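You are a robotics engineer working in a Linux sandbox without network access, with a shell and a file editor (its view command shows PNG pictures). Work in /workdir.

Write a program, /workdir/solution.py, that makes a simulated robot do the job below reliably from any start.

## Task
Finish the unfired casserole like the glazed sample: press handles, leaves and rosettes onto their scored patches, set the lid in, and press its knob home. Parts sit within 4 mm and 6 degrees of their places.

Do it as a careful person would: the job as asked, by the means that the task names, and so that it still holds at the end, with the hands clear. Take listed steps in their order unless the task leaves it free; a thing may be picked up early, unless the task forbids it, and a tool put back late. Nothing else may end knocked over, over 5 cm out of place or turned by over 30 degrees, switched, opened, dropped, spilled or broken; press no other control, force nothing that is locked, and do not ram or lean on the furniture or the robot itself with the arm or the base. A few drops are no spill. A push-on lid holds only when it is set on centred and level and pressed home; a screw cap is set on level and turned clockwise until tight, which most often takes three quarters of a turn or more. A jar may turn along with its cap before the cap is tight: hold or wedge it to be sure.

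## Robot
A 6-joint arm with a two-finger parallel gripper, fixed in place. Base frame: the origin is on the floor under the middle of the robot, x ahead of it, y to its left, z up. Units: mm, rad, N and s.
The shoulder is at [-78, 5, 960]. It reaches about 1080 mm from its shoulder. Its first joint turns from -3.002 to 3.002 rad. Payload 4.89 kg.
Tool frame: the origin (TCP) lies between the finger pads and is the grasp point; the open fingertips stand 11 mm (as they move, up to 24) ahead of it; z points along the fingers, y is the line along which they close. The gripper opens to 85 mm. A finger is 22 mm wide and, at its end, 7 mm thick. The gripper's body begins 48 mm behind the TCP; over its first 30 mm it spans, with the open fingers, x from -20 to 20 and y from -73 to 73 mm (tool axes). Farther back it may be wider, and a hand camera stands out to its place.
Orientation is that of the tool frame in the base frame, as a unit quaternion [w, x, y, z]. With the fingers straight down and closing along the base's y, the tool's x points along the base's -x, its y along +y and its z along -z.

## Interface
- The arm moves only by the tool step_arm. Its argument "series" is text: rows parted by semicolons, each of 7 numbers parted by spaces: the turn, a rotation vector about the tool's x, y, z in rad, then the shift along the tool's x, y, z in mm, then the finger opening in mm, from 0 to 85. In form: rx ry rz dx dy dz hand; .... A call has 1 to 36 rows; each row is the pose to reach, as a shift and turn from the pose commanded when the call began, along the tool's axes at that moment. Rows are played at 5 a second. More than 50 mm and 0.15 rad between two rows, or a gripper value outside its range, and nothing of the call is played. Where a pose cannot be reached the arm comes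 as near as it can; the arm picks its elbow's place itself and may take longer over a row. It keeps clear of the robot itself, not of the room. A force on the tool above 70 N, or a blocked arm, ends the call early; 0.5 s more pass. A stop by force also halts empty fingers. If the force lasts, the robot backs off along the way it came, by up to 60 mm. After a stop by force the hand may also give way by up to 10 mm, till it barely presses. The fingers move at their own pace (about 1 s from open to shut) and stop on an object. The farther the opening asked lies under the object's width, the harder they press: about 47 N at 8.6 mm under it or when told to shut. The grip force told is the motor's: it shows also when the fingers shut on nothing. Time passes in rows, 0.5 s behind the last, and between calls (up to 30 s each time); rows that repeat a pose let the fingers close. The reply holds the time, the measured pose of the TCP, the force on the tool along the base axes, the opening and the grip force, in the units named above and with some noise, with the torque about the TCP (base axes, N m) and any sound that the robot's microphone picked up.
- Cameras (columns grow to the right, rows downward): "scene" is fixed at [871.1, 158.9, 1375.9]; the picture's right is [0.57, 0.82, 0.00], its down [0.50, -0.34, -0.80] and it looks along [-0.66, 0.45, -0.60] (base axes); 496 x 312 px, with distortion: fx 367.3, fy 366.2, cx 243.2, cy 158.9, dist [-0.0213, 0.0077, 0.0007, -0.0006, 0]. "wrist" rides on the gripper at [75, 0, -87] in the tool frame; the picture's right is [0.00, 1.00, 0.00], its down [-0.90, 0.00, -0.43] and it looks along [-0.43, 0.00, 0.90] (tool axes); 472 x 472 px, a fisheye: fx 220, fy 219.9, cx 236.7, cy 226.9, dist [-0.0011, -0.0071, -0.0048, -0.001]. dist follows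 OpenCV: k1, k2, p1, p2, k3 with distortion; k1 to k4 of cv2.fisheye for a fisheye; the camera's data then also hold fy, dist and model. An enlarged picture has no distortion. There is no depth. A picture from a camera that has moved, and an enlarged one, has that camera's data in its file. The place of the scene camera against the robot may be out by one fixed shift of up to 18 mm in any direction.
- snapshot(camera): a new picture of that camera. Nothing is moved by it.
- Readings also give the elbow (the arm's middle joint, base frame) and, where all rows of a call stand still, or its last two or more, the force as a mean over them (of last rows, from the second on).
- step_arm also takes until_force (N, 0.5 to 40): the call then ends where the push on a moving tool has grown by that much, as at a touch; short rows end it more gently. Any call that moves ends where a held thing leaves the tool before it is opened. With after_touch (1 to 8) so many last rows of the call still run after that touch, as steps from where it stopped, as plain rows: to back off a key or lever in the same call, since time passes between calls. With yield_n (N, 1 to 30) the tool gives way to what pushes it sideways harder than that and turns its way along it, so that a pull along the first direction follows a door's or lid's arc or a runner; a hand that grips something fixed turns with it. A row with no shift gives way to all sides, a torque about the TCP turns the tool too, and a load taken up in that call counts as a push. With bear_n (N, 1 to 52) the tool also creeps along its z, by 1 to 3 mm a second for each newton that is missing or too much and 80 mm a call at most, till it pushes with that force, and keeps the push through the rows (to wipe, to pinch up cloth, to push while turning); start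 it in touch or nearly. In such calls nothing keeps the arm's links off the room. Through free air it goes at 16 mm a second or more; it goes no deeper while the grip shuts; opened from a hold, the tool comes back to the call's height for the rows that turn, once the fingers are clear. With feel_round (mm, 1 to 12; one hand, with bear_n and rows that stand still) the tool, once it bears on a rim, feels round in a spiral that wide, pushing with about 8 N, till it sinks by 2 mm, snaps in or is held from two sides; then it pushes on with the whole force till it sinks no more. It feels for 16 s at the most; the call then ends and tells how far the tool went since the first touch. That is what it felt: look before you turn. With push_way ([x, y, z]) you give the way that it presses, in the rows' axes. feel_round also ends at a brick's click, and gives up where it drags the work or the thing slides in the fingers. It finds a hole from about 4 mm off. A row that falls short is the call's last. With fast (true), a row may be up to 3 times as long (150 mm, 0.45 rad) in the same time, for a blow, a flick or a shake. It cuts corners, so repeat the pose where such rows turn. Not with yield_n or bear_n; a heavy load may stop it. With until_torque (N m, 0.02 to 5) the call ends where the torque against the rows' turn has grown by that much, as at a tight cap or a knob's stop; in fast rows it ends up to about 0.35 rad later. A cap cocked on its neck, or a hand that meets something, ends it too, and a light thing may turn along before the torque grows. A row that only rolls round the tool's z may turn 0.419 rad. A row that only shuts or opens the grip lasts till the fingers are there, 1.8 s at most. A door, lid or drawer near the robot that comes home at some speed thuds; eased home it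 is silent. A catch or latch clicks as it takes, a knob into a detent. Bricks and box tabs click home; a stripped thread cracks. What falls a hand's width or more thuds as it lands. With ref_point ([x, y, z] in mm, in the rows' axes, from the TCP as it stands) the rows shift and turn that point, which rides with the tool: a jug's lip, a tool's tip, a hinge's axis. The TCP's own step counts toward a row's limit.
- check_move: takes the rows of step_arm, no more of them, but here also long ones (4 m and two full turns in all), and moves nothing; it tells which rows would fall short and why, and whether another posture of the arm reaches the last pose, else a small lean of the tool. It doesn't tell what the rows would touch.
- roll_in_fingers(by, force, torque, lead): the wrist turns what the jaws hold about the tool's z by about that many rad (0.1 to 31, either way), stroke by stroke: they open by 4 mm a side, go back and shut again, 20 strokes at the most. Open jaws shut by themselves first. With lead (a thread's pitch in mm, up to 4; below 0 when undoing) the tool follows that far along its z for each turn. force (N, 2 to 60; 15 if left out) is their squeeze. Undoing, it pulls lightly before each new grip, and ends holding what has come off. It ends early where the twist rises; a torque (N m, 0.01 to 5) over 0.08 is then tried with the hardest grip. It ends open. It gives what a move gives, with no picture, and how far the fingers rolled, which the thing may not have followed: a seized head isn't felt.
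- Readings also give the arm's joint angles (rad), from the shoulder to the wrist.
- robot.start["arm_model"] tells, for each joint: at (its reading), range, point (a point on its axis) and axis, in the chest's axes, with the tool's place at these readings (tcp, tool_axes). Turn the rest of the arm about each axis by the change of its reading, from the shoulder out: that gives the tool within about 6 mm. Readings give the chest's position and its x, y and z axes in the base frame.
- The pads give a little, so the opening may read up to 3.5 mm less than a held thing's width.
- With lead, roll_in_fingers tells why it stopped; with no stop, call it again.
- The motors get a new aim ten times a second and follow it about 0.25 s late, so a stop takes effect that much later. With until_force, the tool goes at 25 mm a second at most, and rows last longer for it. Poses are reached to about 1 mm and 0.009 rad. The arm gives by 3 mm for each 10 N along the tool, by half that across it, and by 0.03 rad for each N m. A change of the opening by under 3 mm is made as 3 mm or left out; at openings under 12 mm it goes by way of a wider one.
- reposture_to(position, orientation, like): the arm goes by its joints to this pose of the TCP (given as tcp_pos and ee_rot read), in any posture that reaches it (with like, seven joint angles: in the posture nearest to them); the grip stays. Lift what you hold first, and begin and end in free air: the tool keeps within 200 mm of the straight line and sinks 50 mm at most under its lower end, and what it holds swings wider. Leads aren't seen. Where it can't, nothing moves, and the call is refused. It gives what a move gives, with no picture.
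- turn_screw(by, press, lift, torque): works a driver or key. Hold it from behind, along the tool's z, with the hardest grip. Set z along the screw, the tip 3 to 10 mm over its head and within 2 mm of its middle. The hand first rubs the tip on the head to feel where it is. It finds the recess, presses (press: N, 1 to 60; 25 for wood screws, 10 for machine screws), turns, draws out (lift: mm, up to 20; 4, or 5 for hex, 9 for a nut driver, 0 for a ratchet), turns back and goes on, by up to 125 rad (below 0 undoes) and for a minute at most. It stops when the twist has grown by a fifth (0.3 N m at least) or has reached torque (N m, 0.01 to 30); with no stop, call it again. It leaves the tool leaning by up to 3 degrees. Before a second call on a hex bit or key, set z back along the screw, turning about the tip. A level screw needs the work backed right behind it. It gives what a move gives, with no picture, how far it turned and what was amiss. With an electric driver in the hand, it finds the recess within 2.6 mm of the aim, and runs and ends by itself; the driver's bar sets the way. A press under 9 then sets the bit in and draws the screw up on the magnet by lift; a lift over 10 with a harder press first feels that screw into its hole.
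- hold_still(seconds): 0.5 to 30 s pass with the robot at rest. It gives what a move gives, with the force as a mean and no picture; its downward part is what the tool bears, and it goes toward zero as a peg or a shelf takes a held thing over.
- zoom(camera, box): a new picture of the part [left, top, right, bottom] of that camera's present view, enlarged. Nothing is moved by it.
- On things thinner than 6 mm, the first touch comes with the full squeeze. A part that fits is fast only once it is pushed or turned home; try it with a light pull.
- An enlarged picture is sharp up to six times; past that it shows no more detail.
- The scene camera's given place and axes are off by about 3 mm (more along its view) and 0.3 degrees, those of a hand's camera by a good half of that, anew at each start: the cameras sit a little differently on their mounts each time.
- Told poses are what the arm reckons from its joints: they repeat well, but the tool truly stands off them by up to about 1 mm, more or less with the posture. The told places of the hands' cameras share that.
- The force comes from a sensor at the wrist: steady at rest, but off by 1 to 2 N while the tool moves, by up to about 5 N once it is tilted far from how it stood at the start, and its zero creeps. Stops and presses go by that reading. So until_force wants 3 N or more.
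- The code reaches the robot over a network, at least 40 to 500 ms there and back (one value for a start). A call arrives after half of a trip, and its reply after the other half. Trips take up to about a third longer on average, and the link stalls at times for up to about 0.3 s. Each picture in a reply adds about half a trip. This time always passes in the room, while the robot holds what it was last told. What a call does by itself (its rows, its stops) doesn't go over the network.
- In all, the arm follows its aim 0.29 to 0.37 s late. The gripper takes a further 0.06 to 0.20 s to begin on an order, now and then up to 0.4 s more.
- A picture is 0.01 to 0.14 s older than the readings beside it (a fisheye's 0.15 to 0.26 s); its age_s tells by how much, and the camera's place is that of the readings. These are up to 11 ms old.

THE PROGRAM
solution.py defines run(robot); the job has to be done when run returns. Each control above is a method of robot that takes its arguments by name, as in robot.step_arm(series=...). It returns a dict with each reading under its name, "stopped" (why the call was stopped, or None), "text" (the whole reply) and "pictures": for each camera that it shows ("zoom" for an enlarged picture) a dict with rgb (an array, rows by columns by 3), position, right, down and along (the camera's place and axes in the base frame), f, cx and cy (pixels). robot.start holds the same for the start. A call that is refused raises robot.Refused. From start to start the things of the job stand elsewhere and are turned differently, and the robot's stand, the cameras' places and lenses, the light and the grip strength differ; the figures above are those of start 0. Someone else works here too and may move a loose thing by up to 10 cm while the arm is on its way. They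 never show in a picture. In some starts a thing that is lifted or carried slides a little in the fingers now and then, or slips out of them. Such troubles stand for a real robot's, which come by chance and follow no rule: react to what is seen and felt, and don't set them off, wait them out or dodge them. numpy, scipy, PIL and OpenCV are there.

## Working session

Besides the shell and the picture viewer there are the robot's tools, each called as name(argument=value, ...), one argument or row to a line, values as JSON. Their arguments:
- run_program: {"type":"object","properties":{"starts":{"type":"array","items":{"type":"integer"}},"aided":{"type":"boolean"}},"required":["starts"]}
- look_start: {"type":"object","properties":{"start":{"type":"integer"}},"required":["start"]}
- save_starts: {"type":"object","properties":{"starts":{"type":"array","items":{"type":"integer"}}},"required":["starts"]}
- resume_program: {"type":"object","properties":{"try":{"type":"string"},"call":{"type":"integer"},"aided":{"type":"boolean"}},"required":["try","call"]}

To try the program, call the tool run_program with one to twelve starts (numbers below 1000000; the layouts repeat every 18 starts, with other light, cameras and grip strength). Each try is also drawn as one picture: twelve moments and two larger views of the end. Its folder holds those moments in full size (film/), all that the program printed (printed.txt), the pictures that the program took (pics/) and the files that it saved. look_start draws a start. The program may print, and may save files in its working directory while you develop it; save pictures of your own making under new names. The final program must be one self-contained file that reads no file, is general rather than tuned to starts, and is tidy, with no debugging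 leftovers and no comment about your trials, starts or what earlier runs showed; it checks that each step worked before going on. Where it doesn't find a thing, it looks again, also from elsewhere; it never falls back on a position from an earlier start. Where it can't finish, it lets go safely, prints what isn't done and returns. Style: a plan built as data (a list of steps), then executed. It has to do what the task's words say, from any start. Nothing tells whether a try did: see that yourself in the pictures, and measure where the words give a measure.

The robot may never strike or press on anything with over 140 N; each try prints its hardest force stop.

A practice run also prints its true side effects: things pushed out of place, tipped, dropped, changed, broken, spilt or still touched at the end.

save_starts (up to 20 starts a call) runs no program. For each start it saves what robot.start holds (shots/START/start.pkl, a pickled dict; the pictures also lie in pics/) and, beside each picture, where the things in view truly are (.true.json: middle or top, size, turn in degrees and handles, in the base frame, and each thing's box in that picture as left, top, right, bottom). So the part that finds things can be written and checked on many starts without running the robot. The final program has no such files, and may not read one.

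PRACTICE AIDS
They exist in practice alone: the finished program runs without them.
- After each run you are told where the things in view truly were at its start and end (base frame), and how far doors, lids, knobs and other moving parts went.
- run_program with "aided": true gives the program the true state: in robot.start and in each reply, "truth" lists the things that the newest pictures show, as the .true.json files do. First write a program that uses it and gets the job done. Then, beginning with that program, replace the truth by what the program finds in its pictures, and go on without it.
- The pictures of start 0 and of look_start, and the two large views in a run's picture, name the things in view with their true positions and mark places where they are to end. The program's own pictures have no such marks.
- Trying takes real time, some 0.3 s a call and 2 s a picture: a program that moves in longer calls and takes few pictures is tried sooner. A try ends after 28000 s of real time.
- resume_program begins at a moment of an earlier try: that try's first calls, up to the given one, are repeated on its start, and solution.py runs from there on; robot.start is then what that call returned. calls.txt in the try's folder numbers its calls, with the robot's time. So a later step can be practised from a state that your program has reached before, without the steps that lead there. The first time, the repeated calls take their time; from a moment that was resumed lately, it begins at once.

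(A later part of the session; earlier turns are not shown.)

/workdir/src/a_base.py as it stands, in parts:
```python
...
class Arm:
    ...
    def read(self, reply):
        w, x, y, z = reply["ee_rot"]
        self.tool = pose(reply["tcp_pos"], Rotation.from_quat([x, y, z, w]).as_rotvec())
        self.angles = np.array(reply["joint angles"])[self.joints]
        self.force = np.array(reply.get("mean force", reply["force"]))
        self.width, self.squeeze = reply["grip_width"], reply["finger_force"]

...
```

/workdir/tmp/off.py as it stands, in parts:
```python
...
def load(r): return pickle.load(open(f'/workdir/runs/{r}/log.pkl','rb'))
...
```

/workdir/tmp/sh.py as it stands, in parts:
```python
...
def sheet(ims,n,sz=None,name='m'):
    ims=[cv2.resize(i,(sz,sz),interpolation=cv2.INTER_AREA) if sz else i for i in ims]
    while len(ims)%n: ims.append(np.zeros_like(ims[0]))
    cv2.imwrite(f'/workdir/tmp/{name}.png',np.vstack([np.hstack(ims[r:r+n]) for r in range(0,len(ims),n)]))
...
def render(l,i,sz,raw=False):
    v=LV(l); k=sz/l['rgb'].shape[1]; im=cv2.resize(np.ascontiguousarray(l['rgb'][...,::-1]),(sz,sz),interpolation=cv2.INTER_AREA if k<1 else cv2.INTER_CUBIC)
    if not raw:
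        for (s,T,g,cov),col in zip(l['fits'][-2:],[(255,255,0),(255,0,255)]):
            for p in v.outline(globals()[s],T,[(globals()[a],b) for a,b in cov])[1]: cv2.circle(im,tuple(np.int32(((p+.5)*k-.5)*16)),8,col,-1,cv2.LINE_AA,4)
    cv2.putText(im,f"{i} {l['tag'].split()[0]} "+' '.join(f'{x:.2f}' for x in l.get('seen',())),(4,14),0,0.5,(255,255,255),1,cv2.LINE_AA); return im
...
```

run_program(
  starts=[3,4,5,6,7,8,9,10,11,12,13,14],
)

```text
start 3: the program ran to its end; ended at 1452 s after 706 calls; force stops 0; side effects: none; picture: runs/047_start3/film.png
truly, at the start (base frame, mm): loop handle middle [491.0, 531.0, 780.0], turned 47.0 degrees; loop handle middle [549.0, 476.0, 780.0], turned 47.0 degrees; clay leaf middle [436.0, 473.0, 769.0], turned -43.0 degrees; clay leaf middle [494.0, 418.0, 769.0], turned -43.0 degrees; clay rosette middle [381.0, 414.0, 769.0], turned -43.0 degrees; clay rosette middle [439.0, 360.0, 769.0], turned -43.0 degrees; knobless lid middle [178.0, 781.0, 757.0], turned 127.0 degrees; clay knob middle [242.0, 463.0, 754.0], turned 2.0 degrees; slate slab middle [465.0, 445.0, 752.0], turned -43.0 degrees; red tape gun middle [633.0, 271.0, 769.0], turned 55.0 degrees; unfired casserole middle [315.0, 605.0, 803.0], turned -45.0 degrees
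truly, at the end (base frame, mm): loop handle middle [428.0, 566.0, 843.0], turned 40.0 degrees; loop handle middle [303.0, 716.0, 844.0], turned 39.0 degrees; clay leaf middle [370.0, 552.0, 837.0], turned -177.0 degrees; clay leaf middle [278.0, 663.0, 836.0], turned -105.0 degrees; clay rosette middle [114.0, 509.0, 744.0], turned -108.0 degrees; clay rosette middle [319.0, 565.0, 836.0], turned 58.0 degrees; knobless lid middle [178.0, 781.0, 757.0], turned 127.0 degrees; clay knob middle [242.0, 463.0, 754.0], turned 2.0 degrees; unfired casserole middle [366.0, 641.0, 803.0], turned -50.0 degrees; white witness cone middle [-38.0, 768.0, 774.0], turned -45.0 degrees; pink witness cone middle [-13.0, 794.0, 774.0], turned -45.0 degrees; yellow witness cone middle [13.0, 819.0, 774.0], turned -45.0 degrees; dark cone rack middle [-14.0, 792.0, 748.0], turned 45.0 degrees
truly, parts that move: brown carton left top flap turns from 90 (shut) to 0 (open) degrees: 0 at the start, 0 to 0 on the way, 0 at the end; brown carton left wall turns from 90 (shut) to 0 (open) degrees: 2 at the start, 2 to 2 on the way, 2 at the end; brown carton front top flap turns from 90 (shut) to 0 (open) degrees: 0 at the start, 0 to 0 on the way, 0 at the end; brown carton left bottom flap turns from 90 (shut) to 0 (open) degrees: 0 at the start, 0 to 0 on the way, 0 at the end
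press on the second leaf: the leaf is not where it was #41 c90
press on the second rosette: it slipped out of the fingers #67 c153
press on the second rosette: row 1 steps farther than a row can; nothing moved #82 c195
press on the second rosette: row 1 steps farther than a row can; nothing moved #109 c275
press on the second rosette: row 1 steps farther than a row can; nothing moved #146 c385
press on the second rosette: row 1 steps farther than a row can; nothing moved #179 c483
press on the second rosette: row 1 steps farther than a row can; nothing moved #210 c574
press on the second rosette: row 1 steps farther than a row can; nothing moved #221 c607
press on the second rosette: row 1 steps farther than a row can; nothing moved #252 c700
Not done: press on the second rosette; set the lid in; press the knob home #252 c706

start 4: the program ran to its end; ended at 516 s after 252 calls; force stops 0; side effects: none; picture: runs/047_start4/film.png
truly, at the start (base frame, mm): loop handle middle [579.0, 536.0, 780.0], turned 41.0 degrees; loop handle middle [631.0, 475.0, 780.0], turned 41.0 degrees; clay leaf middle [519.0, 484.0, 769.0], turned -49.0 degrees; clay leaf middle [571.0, 423.0, 769.0], turned -49.0 degrees; clay rosette middle [458.0, 432.0, 769.0], turned -49.0 degrees; clay rosette middle [510.0, 371.0, 769.0], turned -49.0 degrees; knobless lid middle [273.0, 820.0, 757.0], turned -163.0 degrees; clay knob middle [195.0, 584.0, 754.0], turned -146.0 degrees; red tape gun middle [704.0, 271.0, 769.0], turned 55.0 degrees
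truly, at the end (base frame, mm): 
truly, parts that move: brown carton left top flap turns from 90 (shut) to 0 (open) degrees: 0 at the start, 0 to 0 on the way, 0 at the end; brown carton left wall turns from 90 (shut) to 0 (open) degrees: 2 at the start, 2 to 2 on the way, 2 at the end; brown carton left bottom flap turns from 90 (shut) to 0 (open) degrees: 0 at the start, 0 to 0 on the way, 0 at the end
press on the second rosette: the rosette is not where it was #80 c179
press on the second rosette: the rosette is not where it was #84 c189
press on the second rosette: the rosette is not where it was #88 c199
press on the second rosette: the rosette is not where it was #92 c209
press on the second rosette: the rosette is not where it was #96 c219
press on the second rosette: the rosette is not where it was #100 c229
press on the second rosette: the rosette is not where it was #104 c239
press on the second rosette: the rosette is not where it was #108 c249
Not done: press on the second rosette; set the lid in; press the knob home #108 c252

start 5: the program ran to its end; ended at 872 s after 528 calls; force stops 0; side effects: none; picture: runs/047_start5/film.png
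truly, at the start (base frame, mm): loop handle middle [559.0, 577.0, 780.0], turned 45.0 degrees; loop handle middle [615.0, 521.0, 780.0], turned 45.0 degrees; clay leaf middle [502.0, 521.0, 769.0], turned -45.0 degrees; clay leaf middle [558.0, 464.0, 769.0], turned -45.0 degrees; clay rosette middle [445.0, 465.0, 769.0], turned -45.0 degrees; clay rosette middle [502.0, 408.0, 769.0], turned -45.0 degrees; knobless lid middle [204.0, 827.0, 757.0], turned -85.0 degrees; clay knob middle [282.0, 475.0, 754.0], turned -115.0 degrees; red tape gun middle [668.0, 306.0, 769.0], turned 55.0 degrees; brown carton left bottom flap middle [755.0, 69.0, 748.0], turned to 0.0 degrees (shut 90.0, open 0.0); brown carton front bottom flap middle [770.0, 49.0, 742.0], turned to 0.0 degrees (shut 90.0, open 0.0); brown carton left wall middle [810.0, 124.0, 748.0], turned to 2.0 degrees (shut 90.0, open 0.0)
truly, at the end (base frame, mm): loop handle middle [419.0, 573.0, 844.0], turned 45.0 degrees; loop handle middle [282.0, 713.0, 843.0], turned 45.0 degrees; clay leaf middle [262.0, 657.0, 836.0], turned -99.0 degrees; clay leaf middle [364.0, 554.0, 836.0], turned 9.0 degrees; clay rosette middle [311.0, 562.0, 836.0], turned 63.0 degrees; clay rosette middle [271.0, 602.0, 836.0], turned 26.0 degrees; knobless lid middle [350.0, 642.0, 873.0], turned -100.0 degrees; clay knob middle [350.0, 642.0, 893.0], turned -100.0 degrees; glazed sample middle [491.0, 951.0, 929.0], turned -45.0 degrees; sample plinth middle [491.0, 951.0, 795.0], turned -45.0 degrees; unfired casserole middle [351.0, 643.0, 803.0], turned -45.0 degrees; little red pot middle [122.0, 995.0, 769.0], turned -45.0 degrees; yellow witness cone middle [48.0, 854.0, 774.0], turned -45.0 degrees; pink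 witness cone middle [23.0, 829.0, 774.0], turned -45.0 degrees; dark cone rack middle [21.0, 827.0, 748.0], turned 45.0 degrees; white witness cone middle [-3.0, 803.0, 774.0], turned -45.0 degrees
truly, parts that move: brown carton left bottom flap turns from 90 (shut) to 0 (open) degrees: 0 at the start, 0 to 0 on the way, 0 at the end; brown carton front bottom flap turns from 90 (shut) to 0 (open) degrees: 0 at the start, 0 to 0 on the way, 0 at the end; brown carton left wall turns from 90 (shut) to 0 (open) degrees: 2 at the start, 2 to 2 on the way, 2 at the end; brown carton left top flap turns from 90 (shut) to 0 (open) degrees: 0 at the start, 0 to 0 on the way, 0 at the end; brown carton front top flap turns from 90 (shut) to 0 (open) degrees: 0 at the start, 0 to 0 on the way, 0 at the end
press on the second handle: the handle is not where it was #19 c41
press the knob home: no loose knob was found #125 c262
press the knob home: no loose knob was found #159 c306
press the knob home: no loose knob was found #193 c350
press the knob home: no loose knob was found #228 c395
press the knob home: no loose knob was found #262 c439
press the knob home: no loose knob was found #297 c484
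press the knob home: no loose knob was found #328 c525
Not done: press the knob home #328 c528

start 6: the program ran to its end; ended at 581 s after 295 calls; force stops 0; side effects: none; picture: runs/047_start6/film.png
truly, at the start (base frame, mm): loop handle middle [346.0, 592.0, 780.0], turned 49.0 degrees; loop handle middle [407.0, 540.0, 780.0], turned 49.0 degrees; clay leaf middle [294.0, 531.0, 769.0], turned -41.0 degrees; clay leaf middle [355.0, 479.0, 769.0], turned -41.0 degrees; clay rosette middle [242.0, 471.0, 769.0], turned -41.0 degrees; clay rosette middle [303.0, 418.0, 769.0], turned -41.0 degrees; knobless lid middle [75.0, 887.0, 757.0], turned 58.0 degrees; clay knob middle [-133.0, 759.0, 754.0], turned -142.0 degrees; unfired casserole middle [173.0, 675.0, 803.0], turned -45.0 degrees; slate slab middle [325.0, 505.0, 752.0], turned -41.0 degrees
truly, at the end (base frame, mm): loop handle middle [247.0, 616.0, 844.0], turned 45.0 degrees; loop handle middle [-78.0, 851.0, 747.0], turned 35.0 degrees; clay leaf middle [192.0, 595.0, 836.0], turned -171.0 degrees; clay leaf middle [88.0, 698.0, 836.0], turned -99.0 degrees; clay rosette middle [98.0, 643.0, 836.0], turned 117.0 degrees; clay rosette middle [137.0, 604.0, 836.0], turned 64.0 degrees; knobless lid middle [177.0, 682.0, 873.0], turned 42.0 degrees; clay knob middle [177.0, 682.0, 893.0], turned -158.0 degrees; unfired casserole middle [178.0, 684.0, 803.0], turned -45.0 degrees; slate slab middle [325.0, 505.0, 752.0], turned -41.0 degrees; glazed sample middle [315.0, 986.0, 929.0], turned -45.0 degrees
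truly, parts that move: brown carton left top flap turns from 90 (shut) to 0 (open) degrees: 0 at the start, 0 to 0 on the way, 0 at the end; brown carton left wall turns from 90 (shut) to 0 (open) degrees: 2 at the start, 2 to 2 on the way, 2 at the end; brown carton left bottom flap turns from 90 (shut) to 0 (open) degrees: 0 at the start, 0 to 0 on the way, 0 at the end; brown carton front bottom flap turns from 90 (shut) to 0 (open) degrees: 0 at the start, 0 to 0 on the way, 0 at the end
The casserole is finished. #118 c295

start 7: the program ran to its end; ended at 478 s after 228 calls; force stops 0; side effects: none; picture: runs/047_start7/film.png
truly, at the start (base frame, mm): loop handle middle [449.0, 559.0, 780.0], turned 51.0 degrees; loop handle middle [512.0, 508.0, 780.0], turned 51.0 degrees; clay leaf middle [399.0, 496.0, 769.0], turned -39.0 degrees; clay leaf middle [461.0, 446.0, 769.0], turned -39.0 degrees; clay rosette middle [349.0, 434.0, 769.0], turned -39.0 degrees; clay rosette middle [411.0, 384.0, 769.0], turned -39.0 degrees; knobless lid middle [243.0, 919.0, 757.0], turned 118.0 degrees; clay knob middle [142.0, 728.0, 754.0], turned 5.0 degrees; red tape gun middle [633.0, 342.0, 769.0], turned 55.0 degrees; brown carton left bottom flap middle [719.0, 104.0, 748.0], turned to 0.0 degrees (shut 90.0, open 0.0); brown carton front bottom flap middle [734.0, 84.0, 742.0], turned to 0.0 degrees (shut 90.0, open 0.0); brown carton left wall middle [774.0, 159.0, 748.0], turned to 2.0 degrees (shut 90.0, open 0.0); brown carton middle [792.0, 141.0, 742.0], turned -45.0 degrees; brown carton left top flap middle [829.0, 214.0, 748.0], turned to 0.0 degrees (shut 90.0, open 0.0)
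truly, at the end (base frame, mm): loop handle middle [384.0, 609.0, 843.0], turned 45.0 degrees; loop handle middle [245.0, 748.0, 843.0], turned 45.0 degrees; clay leaf middle [226.0, 691.0, 837.0], turned -99.0 degrees; clay leaf middle [329.0, 589.0, 836.0], turned 9.0 degrees; clay rosette middle [234.0, 636.0, 836.0], turned 27.0 degrees; clay rosette middle [273.0, 597.0, 836.0], turned 63.0 degrees; knobless lid middle [312.0, 677.0, 873.0], turned 104.0 degrees; clay knob middle [312.0, 677.0, 893.0], turned -9.0 degrees; unfired casserole middle [314.0, 678.0, 803.0], turned -45.0 degrees; slate slab middle [430.0, 471.0, 752.0], turned -39.0 degrees; glazed sample middle [456.0, 986.0, 929.0], turned -45.0 degrees
truly, parts that move: brown carton left bottom flap turns from 90 (shut) to 0 (open) degrees: 0 at the start, 0 to 0 on the way, 0 at the end; brown carton front bottom flap turns from 90 (shut) to 0 (open) degrees: 0 at the start, 0 to 0 on the way, 0 at the end; brown carton left wall turns from 90 (shut) to 0 (open) degrees: 2 at the start, 2 to 2 on the way, 2 at the end; brown carton left top flap turns from 90 (shut) to 0 (open) degrees: 0 at the start, 0 to 0 on the way, 0 at the end
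press on the first handle: the handle is not where it was #8 c16
The casserole is finished. #92 c228

start 8: the program ran to its end; ended at 465 s after 224 calls; force stops 0; side effects: none; picture: runs/047_start8/film.png
truly, at the start (base frame, mm): loop handle middle [489.0, 575.0, 780.0], turned 44.0 degrees; loop handle middle [545.0, 518.0, 780.0], turned 44.0 degrees; clay leaf middle [432.0, 519.0, 769.0], turned -46.0 degrees; clay leaf middle [488.0, 462.0, 769.0], turned -46.0 degrees; clay rosette middle [375.0, 463.0, 769.0], turned -46.0 degrees; clay rosette middle [431.0, 406.0, 769.0], turned -46.0 degrees; knobless lid middle [152.0, 845.0, 757.0], turned -50.0 degrees; clay knob middle [105.0, 686.0, 754.0], turned -137.0 degrees; slate slab middle [460.0, 491.0, 752.0], turned -46.0 degrees; unfired casserole middle [315.0, 675.0, 803.0], turned -45.0 degrees
truly, at the end (base frame, mm): loop handle middle [247.0, 748.0, 843.0], turned 45.0 degrees; loop handle middle [385.0, 609.0, 843.0], turned 45.0 degrees; clay leaf middle [330.0, 589.0, 836.0], turned -171.0 degrees; clay leaf middle [227.0, 692.0, 836.0], turned -99.0 degrees; clay rosette middle [276.0, 597.0, 836.0], turned 63.0 degrees; clay rosette middle [236.0, 636.0, 836.0], turned 28.0 degrees; knobless lid middle [316.0, 677.0, 873.0], turned -66.0 degrees; clay knob middle [316.0, 677.0, 893.0], turned -152.0 degrees; unfired casserole middle [316.0, 678.0, 803.0], turned -45.0 degrees; slate slab middle [460.0, 491.0, 752.0], turned -46.0 degrees; glazed sample middle [456.0, 986.0, 929.0], turned -45.0 degrees
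truly, parts that move: brown carton left top flap turns from 90 (shut) to 0 (open) degrees: 0 at the start, 0 to 0 on the way, 0 at the end; brown carton left wall turns from 90 (shut) to 0 (open) degrees: 2 at the start, 2 to 2 on the way, 2 at the end; brown carton front top flap turns from 90 (shut) to 0 (open) degrees: 0 at the start, 0 to 0 on the way, 0 at the end; brown carton left bottom flap turns from 90 (shut) to 0 (open) degrees: 0 at the start, 0 to 0 on the way, 0 at the end; brown carton front bottom flap turns from 90 (shut) to 0 (open) degrees: 0 at the start, 0 to 0 on the way, 0 at the end
press on the first leaf: the leaf is not where it was #30 c65
The casserole is finished. #90 c224

start 9: the program ran to its end; ended at 510 s after 263 calls; force stops 0; side effects: none; picture: runs/047_start9/film.png
truly, at the start (base frame, mm): loop handle middle [539.0, 480.0, 780.0], turned 43.0 degrees; loop handle middle [593.0, 422.0, 780.0], turned 43.0 degrees; clay leaf middle [480.0, 425.0, 769.0], turned -47.0 degrees; clay leaf middle [535.0, 367.0, 769.0], turned -47.0 degrees; clay rosette middle [422.0, 371.0, 769.0], turned -47.0 degrees; clay rosette middle [477.0, 312.0, 769.0], turned -47.0 degrees; knobless lid middle [190.0, 760.0, 757.0], turned -137.0 degrees; clay knob middle [285.0, 453.0, 754.0], turned 65.0 degrees; slate slab middle [508.0, 396.0, 752.0], turned -47.0 degrees; unfired casserole middle [385.0, 605.0, 803.0], turned -45.0 degrees
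truly, at the end (base frame, mm): loop handle middle [460.0, 540.0, 844.0], turned 45.0 degrees; loop handle middle [310.0, 694.0, 753.0], turned 24.0 degrees; clay leaf middle [302.0, 623.0, 836.0], turned -99.0 degrees; clay leaf middle [405.0, 520.0, 836.0], turned 9.0 degrees; clay rosette middle [311.0, 569.0, 836.0], turned 26.0 degrees; clay rosette middle [350.0, 530.0, 836.0], turned -117.0 degrees; knobless lid middle [390.0, 608.0, 873.0], turned -152.0 degrees; clay knob middle [390.0, 608.0, 893.0], turned 80.0 degrees; unfired casserole middle [392.0, 610.0, 803.0], turned -45.0 degrees; slate slab middle [508.0, 396.0, 752.0], turned -47.0 degrees; glazed sample middle [527.0, 916.0, 929.0], turned -45.0 degrees
truly, parts that move: brown carton left top flap turns from 90 (shut) to 0 (open) degrees: 0 at the start, 0 to 0 on the way, 0 at the end; brown carton left wall turns from 90 (shut) to 0 (open) degrees: 2 at the start, 2 to 2 on the way, 2 at the end; brown carton left bottom flap turns from 90 (shut) to 0 (open) degrees: 0 at the start, 0 to 0 on the way, 0 at the end; brown carton front top flap turns from 90 (shut) to 0 (open) degrees: 0 at the start, 0 to 0 on the way, 0 at the end; brown carton front bottom flap turns from 90 (shut) to 0 (open) degrees: 0 at the start, 0 to 0 on the way, 0 at the end
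The casserole is finished. #105 c263

start 10: the program ran to its end; ended at 469 s after 226 calls; force stops 0; side effects: none; picture: runs/047_start10/film.png
truly, at the start (base frame, mm): loop handle middle [555.0, 568.0, 780.0], turned 41.0 degrees; loop handle middle [607.0, 508.0, 780.0], turned 41.0 degrees; clay leaf middle [494.0, 516.0, 769.0], turned -49.0 degrees; clay leaf middle [546.0, 455.0, 769.0], turned -49.0 degrees; clay rosette middle [434.0, 464.0, 769.0], turned -49.0 degrees; clay rosette middle [486.0, 403.0, 769.0], turned -49.0 degrees; knobless lid middle [301.0, 934.0, 757.0], turned 103.0 degrees; clay knob middle [143.0, 748.0, 754.0], turned -154.0 degrees; white witness cone middle [33.0, 839.0, 774.0], turned -45.0 degrees
truly, at the end (base frame, mm): loop handle middle [458.0, 611.0, 844.0], turned 45.0 degrees; loop handle middle [319.0, 749.0, 844.0], turned 44.0 degrees; clay leaf middle [299.0, 694.0, 836.0], turned -99.0 degrees; clay leaf middle [402.0, 591.0, 836.0], turned -171.0 degrees; clay rosette middle [346.0, 600.0, 836.0], turned 63.0 degrees; clay rosette middle [308.0, 639.0, 836.0], turned 28.0 degrees; knobless lid middle [387.0, 679.0, 873.0], turned 88.0 degrees; clay knob middle [387.0, 679.0, 893.0], turned -168.0 degrees; unfired casserole middle [388.0, 680.0, 803.0], turned -45.0 degrees; slate slab middle [520.0, 486.0, 752.0], turned -49.0 degrees; glazed sample middle [527.0, 986.0, 929.0], turned -45.0 degrees
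The casserole is finished. #91 c226

start 11: the program ran to its end; ended at 519 s after 269 calls; force stops 0; side effects: none; picture: runs/047_start11/film.png
truly, at the start (base frame, mm): loop handle middle [449.0, 622.0, 780.0], turned 45.0 degrees; loop handle middle [507.0, 566.0, 780.0], turned 45.0 degrees; clay leaf middle [393.0, 565.0, 769.0], turned -45.0 degrees; clay leaf middle [450.0, 509.0, 769.0], turned -45.0 degrees; clay rosette middle [337.0, 508.0, 769.0], turned -45.0 degrees; clay rosette middle [394.0, 452.0, 769.0], turned -45.0 degrees; knobless lid middle [66.0, 824.0, 757.0], turned -137.0 degrees; clay knob middle [231.0, 955.0, 754.0], turned -113.0 degrees; slate slab middle [422.0, 537.0, 752.0], turned -45.0 degrees; red tape gun middle [598.0, 377.0, 769.0], turned 55.0 degrees; unfired casserole middle [279.0, 711.0, 803.0], turned -45.0 degrees
truly, at the end (base frame, mm): loop handle middle [348.0, 643.0, 844.0], turned 45.0 degrees; loop handle middle [191.0, 795.0, 752.0], turned 46.0 degrees; clay leaf middle [189.0, 727.0, 836.0], turned -99.0 degrees; clay leaf middle [292.0, 624.0, 837.0], turned -171.0 degrees; clay rosette middle [198.0, 672.0, 836.0], turned 28.0 degrees; clay rosette middle [237.0, 633.0, 836.0], turned 63.0 degrees; knobless lid middle [279.0, 712.0, 873.0], turned -151.0 degrees; clay knob middle [231.0, 955.0, 754.0], turned -113.0 degrees; glazed sample middle [421.0, 1022.0, 929.0], turned -45.0 degrees; sample plinth middle [421.0, 1022.0, 795.0], turned -45.0 degrees; unfired casserole middle [279.0, 713.0, 803.0], turned -45.0 degrees; little red pot middle [52.0, 1066.0, 769.0], turned -45.0 degrees; yellow witness cone middle [-22.0, 925.0, 774.0], turned -45.0 degrees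; pink witness cone middle [-48.0, 900.0, 774.0], turned -45.0 degrees; dark cone rack middle [-49.0, 898.0, 748.0], turned 45.0 degrees; white witness cone middle [-73.0, 874.0, 774.0], turned -45.0 degrees
truly, parts that move: brown carton left top flap turns from 90 (shut) to 0 (open) degrees: 0 at the start, 0 to 0 on the way, 0 at the end; brown carton left wall turns from 90 (shut) to 0 (open) degrees: 2 at the start, 2 to 2 on the way, 2 at the end; brown carton left bottom flap turns from 90 (shut) to 0 (open) degrees: 0 at the start, 0 to 0 on the way, 0 at the end
press on the second handle: the handle is not where it was #19 c40
press the knob home: the knob is not where it was #86 c196
press the knob home: the knob is not where it was #90 c206
press the knob home: the knob is not where it was #94 c216
press the knob home: the knob is not where it was #98 c226
press the knob home: the knob is not where it was #102 c236
press the knob home: the knob is not where it was #106 c246
press the knob home: the knob is not where it was #110 c256
press the knob home: the knob is not where it was #114 c266
Not done: press the knob home #114 c269

start 12: the program ran to its end; ended at 426 s after 222 calls; force stops 0; side effects: none; picture: runs/047_start12/film.png
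truly, at the start (base frame, mm): loop handle middle [497.0, 464.0, 780.0], turned 44.0 degrees; loop handle middle [552.0, 407.0, 780.0], turned 44.0 degrees; clay leaf middle [439.0, 409.0, 769.0], turned -46.0 degrees; clay leaf middle [495.0, 351.0, 769.0], turned -46.0 degrees; clay rosette middle [382.0, 353.0, 769.0], turned -46.0 degrees; clay rosette middle [437.0, 296.0, 769.0], turned -46.0 degrees; knobless lid middle [277.0, 818.0, 757.0], turned 151.0 degrees; clay knob middle [201.0, 676.0, 754.0], turned -179.0 degrees; white witness cone middle [-3.0, 733.0, 774.0], turned -45.0 degrees
truly, at the end (base frame, mm): loop handle middle [422.0, 503.0, 843.0], turned 45.0 degrees; loop handle middle [281.0, 641.0, 843.0], turned 45.0 degrees; clay leaf middle [366.0, 483.0, 836.0], turned -171.0 degrees; clay leaf middle [262.0, 586.0, 835.0], turned 81.0 degrees; clay rosette middle [311.0, 491.0, 836.0], turned -117.0 degrees; clay rosette middle [271.0, 530.0, 835.0], turned 27.0 degrees; knobless lid middle [351.0, 572.0, 873.0], turned 137.0 degrees; clay knob middle [351.0, 572.0, 893.0], turned 166.0 degrees; unfired casserole middle [351.0, 572.0, 803.0], turned -45.0 degrees; slate slab middle [467.0, 380.0, 752.0], turned -46.0 degrees; glazed sample middle [491.0, 880.0, 929.0], turned -45.0 degrees
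truly, parts that move: brown carton left top flap turns from 90 (shut) to 0 (open) degrees: 0 at the start, 0 to 0 on the way, 0 at the end; brown carton left wall turns from 90 (shut) to 0 (open) degrees: 2 at the start, 2 to 2 on the way, 2 at the end; brown carton left bottom flap turns from 90 (shut) to 0 (open) degrees: 0 at the start, 0 to 0 on the way, 0 at the end
The casserole is finished. #89 c222

start 13: the program ran to its end; ended at 438 s after 220 calls; force stops 0; side effects: none; picture: runs/047_start13/film.png
truly, at the start (base frame, mm): loop handle middle [444.0, 605.0, 780.0], turned 45.0 degrees; loop handle middle [500.0, 548.0, 780.0], turned 45.0 degrees; clay leaf middle [387.0, 548.0, 769.0], turned -45.0 degrees; clay leaf middle [444.0, 491.0, 769.0], turned -45.0 degrees; clay rosette middle [331.0, 491.0, 769.0], turned -45.0 degrees; clay rosette middle [387.0, 435.0, 769.0], turned -45.0 degrees; knobless lid middle [164.0, 916.0, 757.0], turned 65.0 degrees; clay knob middle [57.0, 639.0, 754.0], turned -125.0 degrees; slate slab middle [416.0, 520.0, 752.0], turned -45.0 degrees; unfired casserole middle [244.0, 675.0, 803.0], turned -45.0 degrees; red tape gun middle [562.0, 342.0, 769.0], turned 55.0 degrees
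truly, at the end (base frame, mm): loop handle middle [316.0, 610.0, 844.0], turned 45.0 degrees; loop handle middle [177.0, 748.0, 843.0], turned 44.0 degrees; clay leaf middle [157.0, 694.0, 836.0], turned -99.0 degrees; clay leaf middle [260.0, 589.0, 836.0], turned -171.0 degrees; clay rosette middle [165.0, 639.0, 836.0], turned 27.0 degrees; clay rosette middle [204.0, 599.0, 836.0], turned 62.0 degrees; knobless lid middle [246.0, 676.0, 873.0], turned 50.0 degrees; clay knob middle [246.0, 676.0, 893.0], turned -140.0 degrees; unfired casserole middle [246.0, 678.0, 803.0], turned -45.0 degrees; slate slab middle [416.0, 520.0, 752.0], turned -45.0 degrees; glazed sample middle [385.0, 986.0, 929.0], turned -45.0 degrees
truly, parts that move: brown carton left top flap turns from 90 (shut) to 0 (open) degrees: 0 at the start, 0 to 0 on the way, 0 at the end; brown carton left wall turns from 90 (shut) to 0 (open) degrees: 2 at the start, 2 to 2 on the way, 2 at the end; brown carton front top flap turns from 90 (shut) to 0 (open) degrees: 0 at the start, 0 to 0 on the way, 0 at the end; brown carton left bottom flap turns from 90 (shut) to 0 (open) degrees: 0 at the start, 0 to 0 on the way, 0 at the end; brown carton front bottom flap turns from 90 (shut) to 0 (open) degrees: 0 at the start, 0 to 0 on the way, 0 at the end
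The casserole is finished. #89 c220

start 14: the program ran to its end; ended at 560 s after 323 calls; force stops 0; side effects: cas rosette0 on the floor; picture: runs/047_start14/film.png
truly, at the start (base frame, mm): loop handle middle [507.0, 522.0, 780.0], turned 43.0 degrees; loop handle middle [561.0, 464.0, 780.0], turned 43.0 degrees; clay leaf middle [448.0, 467.0, 769.0], turned -47.0 degrees; clay leaf middle [503.0, 409.0, 769.0], turned -47.0 degrees; clay rosette middle [390.0, 412.0, 769.0], turned -47.0 degrees; clay rosette middle [445.0, 354.0, 769.0], turned -47.0 degrees; knobless lid middle [233.0, 861.0, 757.0], turned -110.0 degrees; clay knob middle [56.0, 659.0, 754.0], turned -39.0 degrees; unfired casserole middle [315.0, 605.0, 803.0], turned -45.0 degrees; white witness cone middle [-38.0, 768.0, 774.0], turned -45.0 degrees; pink witness cone middle [-13.0, 794.0, 774.0], turned -45.0 degrees; slate slab middle [476.0, 438.0, 752.0], turned -47.0 degrees; dark cone rack middle [-14.0, 792.0, 748.0], turned 45.0 degrees; yellow witness cone middle [13.0, 819.0, 774.0], turned -45.0 degrees
truly, at the end (base frame, mm): loop handle middle [247.0, 678.0, 843.0], turned 44.0 degrees; loop handle middle [385.0, 538.0, 843.0], turned 44.0 degrees; clay leaf middle [226.0, 621.0, 836.0], turned -100.0 degrees; clay leaf middle [328.0, 518.0, 835.0], turned 9.0 degrees; clay rosette middle [275.0, 528.0, 836.0], turned 63.0 degrees; knobless lid middle [233.0, 861.0, 757.0], turned -110.0 degrees; clay knob middle [56.0, 659.0, 754.0], turned -39.0 degrees; glazed sample middle [456.0, 916.0, 929.0], turned -45.0 degrees; sample plinth middle [456.0, 916.0, 795.0], turned -45.0 degrees; unfired casserole middle [316.0, 608.0,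 803.0], turned -45.0 degrees; little red pot middle [87.0, 960.0, 769.0], turned -45.0 degrees; yellow witness cone middle [13.0, 819.0, 774.0], turned -45.0 degrees; pink witness cone middle [-13.0, 794.0, 774.0], turned -45.0 degrees; dark cone rack middle [-14.0, 792.0, 748.0], turned 45.0 degrees; white witness cone middle [-38.0, 768.0, 774.0], turned -45.0 degrees
press on the second rosette: no loose rosette was found #86 c185
press on the second rosette: no loose rosette was found #97 c205
press on the second rosette: no loose rosette was found #111 c228
press on the second rosette: no loose rosette was found #124 c250
press on the second rosette: no loose rosette was found #138 c273
press on the second rosette: no loose rosette was found #153 c297
press on the second rosette: no loose rosette was found #167 c320
Not done: press on the second rosette; set the lid in; press the knob home #167 c323
```

```bash
cd /workdir; for s in 6 9 11; do echo == $s; sed -n 3,34p runs/047_start$s/notes.txt | awk '/^leaf/{c++} c<2'; done
```

```text
== 6
handle at 346.5,592.3,765.0 lean 0.00 10.8 21.1 #9 c19
   touch 1.0,-0.4,-0.2,-0.7 proud 0.12 #12 c27
   eased 1.1,-0.3,-0.2,-0.9 gap 3.0 #14 c30
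   check 0.7,-0.2,-1.6,0.3 0.76,1.00 #16 c35
handle at 407.4,540.4,765.0 lean 10.0 11.2 22.6 #20 c43
   touch 1.0,0.0,-0.3,1.1 proud 0.57 #23 c52
   eased 1.0,0.2,-0.1,0.4 gap 3.8 #25 c55
   check 0.8,-0.4,-2.4,-1.1 0.78,1.00 #27 c60
leaf at 294.0,531.4,765.0 lean 0.00 16.8 17.3 #31 c68
   touch -0.7,-0.0,0.1,-0.2 proud 0.05 #34 c77
   eased 0.0,-0.1,0.2,-0.6 gap 3.6 #36 c80
   check 0.0,0.0,-0.0,-0.4 0.97,1.00 #38 c85
== 9
handle at 538.3,480.5,765.0 lean 0.00 11.2 18.9 #9 c19
   touch 1.3,-0.6,-0.1,-0.2 proud 0.15 #12 c27
   eased 1.5,-0.4,0.2,-0.3 gap 3.3 #14 c30
   check -0.8,0.2,-1.9,0.1 0.72,1.00 #16 c35
handle at 593.0,422.3,765.0 lean 0.00 10.9 17.6 #20 c43
   touch -0.8,-1.4,0.4,1.8 proud -0.6 #23 c52
   eased -0.7,-0.8,0.6,0.2 gap 3.7 #25 c55
   check -0.6,-1.6,-2.4,-0.6 0.78,1.00 #27 c60
leaf at 536.1,367.2,765.0 lean 0.00 16.6 17.2 #31 c68
   touch 0.2,-0.3,-0.2,0.3 proud 0.28 #34 c76
   eased 0.3,-0.3,-0.2,0.3 gap 3.5 #36 c79
   check -0.3,0.2,0.0,-0.4 0.99,1.00 #38 c84
== 11
handle at 449.5,621.8,765.0 lean 0.00 10.8 23.6 #9 c19
   touch 1.2,-0.2,-0.3,-0.4 proud 0.04 #12 c27
   eased 2.0,-0.1,-0.3,-0.7 gap 3.1 #14 c30
   check -0.6,-0.4,-2.4,0.6 0.75,1.00 #16 c35
press on the second handle: the handle is not where it was #19 c40
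handle at 477.1,572.2,765.0 lean 15.0 11.2 24.5 #23 c51
   touch 0.5,0.3,0.1,-0.9 proud 0.28 #26 c60
   eased 1.8,-0.2,-0.4,-0.1 gap 2.2 #28 c63
   check 0.4,-0.8,-2.9,-1.0 0.80,1.00 #30 c68
leaf at 450.2,509.1,765.0 lean 0.00 16.8 18.6 #34 c76
   touch -0.4,-0.6,-0.2,-0.4 proud 0.02 #37 c85
   eased -0.3,-0.7,0.1,-1.0 gap 3.0 #39 c88
   check -0.6,0.8,0.0,-0.6 0.98,1.00 #41 c93
```

```bash
cd /workdir && for s in 6 9 11; do echo == $s; grep -v '^   \(touch\|check\)' runs/047_start$s/notes.txt | sed -n '6,60p' | grep -v knob | cut -c1-90; done; python - <<'EOF'
exec(open('tmp/sh.py').read().split("if __name__")[0])
ims=[]
for s in (6,9,11):
    L=load(f'047_start{s}'); idx=[i for i,l in enumerate(L) if l['tag'].startswith('look_at_pot is_done')][1:7]
    ims+=[render(L[i],i,300,True) for i in idx]
sheet(ims,6)
EOF
```

```text
== 6
   eased 1.0,0.2,-0.1,0.4 gap 3.8 #25 c55
leaf at 294.0,531.4,765.0 lean 0.00 16.8 17.3 #31 c68
   eased 0.0,-0.1,0.2,-0.6 gap 3.6 #36 c80
leaf at 354.7,479.4,765.0 lean 0.00 16.8 16.8 #42 c93
   eased 0.8,0.0,-0.1,0.8 gap 3.4 #47 c105
rosette at 242.5,470.9,765.0 lean 0.00 24.0 16.6 #53 c118
   eased 0.5,-4.3,0.0,-0.0 gap -0.3 #60 c137
   eased 0.1,-4.3,0.2,-0.7 gap -0.1 #66 c155
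      heard: thud #70 c171
   eased 0.4,0.3,0.2,-0.2 gap 5.1 #72 c173
rosette at 303.6,418.9,765.0 lean 0.00 24.0 18.0 #78 c187
   eased 0.2,0.3,-0.0,0.2 gap 4.4 #85 c206
rosette at 93.0,507.1,740.0 lean 0.00 24.0 17.8 #95 c225
   eased 0.22,0.06,0.40,0.27 gap 3.9 #100 c236
lid at 75.1,888.2,740.0 lean 10.0 15.6 46.7 #106 c249
   in hand -0.6,0.1,-0.4,0.0,-0.1 #107 c251
   in hand 1.5,-0.1,0.6,-0.4,-0.4 #115 c273
   lid 0.1,-0.3 177.6,684.3 #116 c275
      heard: snap #116 c288
   snap 0.7,-1.5,33.7 #116 c288
The casserole is finished. #118 c295
== 9
   eased -0.7,-0.8,0.6,0.2 gap 3.7 #25 c55
leaf at 536.1,367.2,765.0 lean 0.00 16.6 17.2 #31 c68
   eased 0.3,-0.3,-0.2,0.3 gap 3.5 #36 c79
leaf at 479.3,425.1,765.0 lean 0.00 16.6 19.1 #42 c92
   eased 0.9,-1.0,0.0,-0.1 gap 3.5 #47 c103
rosette at 476.4,313.0,765.0 lean 0.00 24.0 17.1 #53 c116
   eased 0.4,-0.0,0.3,0.0 gap 3.8 #58 c128
rosette at 421.5,371.2,765.0 lean 0.00 24.0 17.4 #64 c141
   eased 0.7,-4.5,0.0,1.5 gap -0.2 #69 c152
   eased 0.2,-4.5,0.1,3.0 gap -0.5 #75 c170
   eased 0.5,-4.1,-0.3,1.8 gap 0.13 #81 c188
   eased -0.3,0.1,-0.2,0.1 gap 5.1 #87 c206
lid at 189.3,759.8,740.0 lean 0.00 16.0 39.1 #93 c219
   in hand 0.4,-1.0,-0.4,-0.3,-0.1 #94 c221
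   in hand 1.0,-0.6,0.7,2.4,1.1 #102 c242
   lid -0.0,-0.9 390.5,609.8 #103 c244
      heard: snap #103 c256
   snap -1.3,0.3,22.8 #103 c256
The casserole is finished. #105 c263
== 11
handle at 477.1,572.2,765.0 lean 15.0 11.2 24.5 #23 c51
   eased 1.8,-0.2,-0.4,-0.1 gap 2.2 #28 c63
leaf at 450.2,509.1,765.0 lean 0.00 16.8 18.6 #34 c76
   eased -0.3,-0.7,0.1,-1.0 gap 3.0 #39 c88
leaf at 393.1,565.3,765.0 lean 0.00 16.8 19.0 #45 c101
   eased 0.1,-0.2,0.1,-0.3 gap 2.4 #50 c113
rosette at 394.4,451.8,765.0 lean 0.00 23.9 17.7 #56 c126
   eased -1.4,0.2,0.0,0.1 gap 3.5 #61 c138
rosette at 337.6,507.9,765.0 lean 0.00 23.9 16.1 #67 c152
   eased -0.7,0.1,-0.1,0.5 gap 3.4 #72 c163
lid at 66.5,824.4,740.0 lean 0.00 16.0 50.9 #78 c176
   in hand 1.0,-0.1,-0.6,-0.2,0.4 #79 c178
```

View /workdir/tmp/m.png

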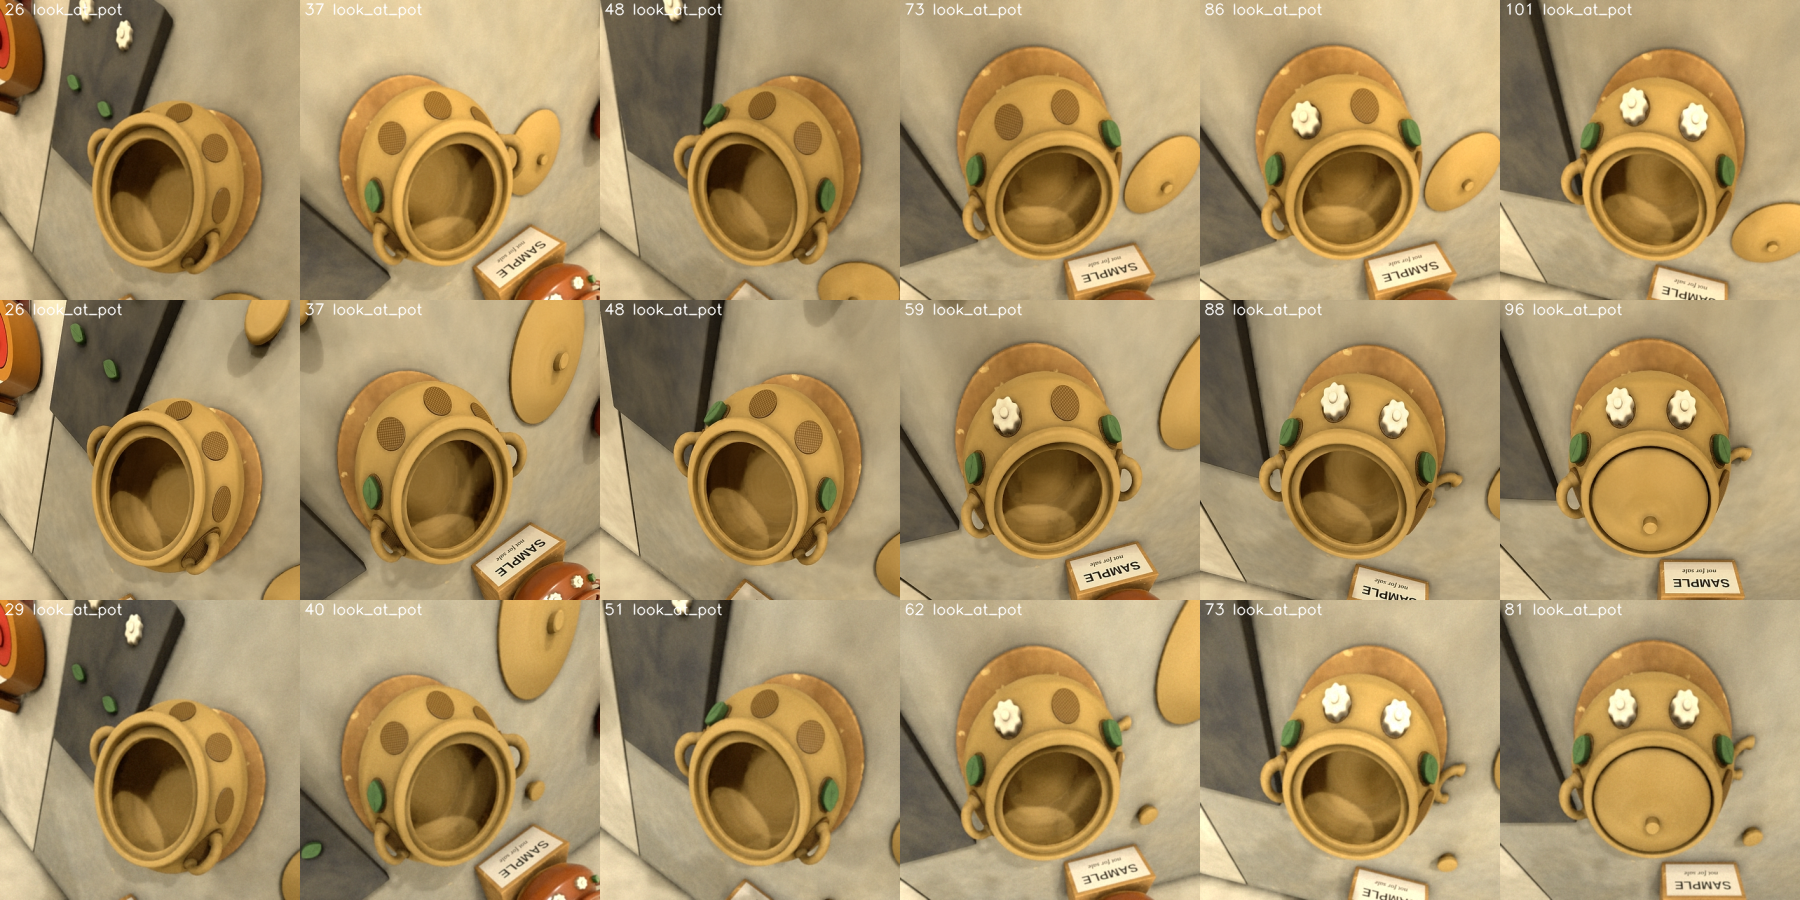

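```bash
cd /workdir && sed -n '/^rosette/,/^lid/p' runs/047_start6/notes.txt | head -30; sed -n '164,178p' runs/047_start6/calls.txt | cut -c1-260; sed -n '/^rosette/,/^lid/p' runs/047_start11/notes.txt | head -5;  python - <<'EOF'
exec(open('tmp/sh.py').read().split("if __name__")[0])
ims=[]
for s,idx in ((6,(54,55,59,65,67,69,71,72)),(11,(57,58,59,60,61,62,63,68))):
    L=load(f'047_start{s}'); ims+=[render(L[i],i,400,True) for i in idx]
sheet(ims,4)
EOF
```

```text
rosette at 242.5,470.9,765.0 lean 0.00 24.0 16.6 #53 c118
   touch -1.7,0.1,-0.2,-0.6 proud 0.78 #56 c127
   touch 0.2,0.6,-0.2,-0.9 proud 0.32 #58 c134
   eased 0.5,-4.3,0.0,-0.0 gap -0.3 #60 c137
   touch 0.4,-0.5,-0.0,-3.6 proud 0.35 #62 c145
   touch 0.4,0.5,0.2,-0.3 proud 0.56 #64 c152
   eased 0.1,-4.3,0.2,-0.7 gap -0.1 #66 c155
   touch -0.8,-0.1,-0.1,-7.8 proud 0.13 #68 c163
   touch 0.28,0.28,0.06,0.11 proud 0.41 #70 c170
      heard: thud #70 c171
   eased 0.4,0.3,0.2,-0.2 gap 5.1 #72 c173
   check -1.3,2.9,0.0,-0.1 0.51,0.00 #74 c179
rosette at 303.6,418.9,765.0 lean 0.00 24.0 18.0 #78 c187
   touch -1.9,0.8,0.0,-0.6 proud -0.1 #81 c196
   touch 0.2,0.3,-0.2,0.0 proud -0.5 #83 c203
   eased 0.2,0.3,-0.0,0.2 gap 4.4 #85 c206
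   check 0.22,0.59,0.00,0.30 0.81,0.80 #87 c212
rosette at 93.0,507.1,740.0 lean 0.00 24.0 17.8 #95 c225
   touch 0.24,0.16,0.22,0.16 proud -0.5 #98 c233
   eased 0.22,0.06,0.40,0.27 gap 3.9 #100 c236
   check 0.6,0.4,0.0,-0.0 0.82,0.97 #102 c241
lid at 75.1,888.2,740.0 lean 10.0 15.6 46.7 #106 c249
164 329.4 s step_arm
165 330.9 s step_arm
166 332.3 s step_arm
167 336.9 s step_arm
168 338.4 s step_arm
169 338.6 s zoom
170 338.9 s zoom
171 341.4 s step_arm
172 341.6 s zoom
173 341.9 s zoom
174 343.4 s step_arm
175 345.0 s step_arm
176 353.0 s step_arm
177 354.7 s step_arm
178 354.8 s zoom
rosette at 394.4,451.8,765.0 lean 0.00 23.9 17.7 #56 c126
   touch -1.5,0.3,-0.1,-0.1 proud 0.28 #59 c135
   eased -1.4,0.2,0.0,0.1 gap 3.5 #61 c138
   check -1.0,0.2,0.0,-0.3 0.87,0.85 #63 c144
rosette at 337.6,507.9,765.0 lean 0.00 23.9 16.1 #67 c152
```

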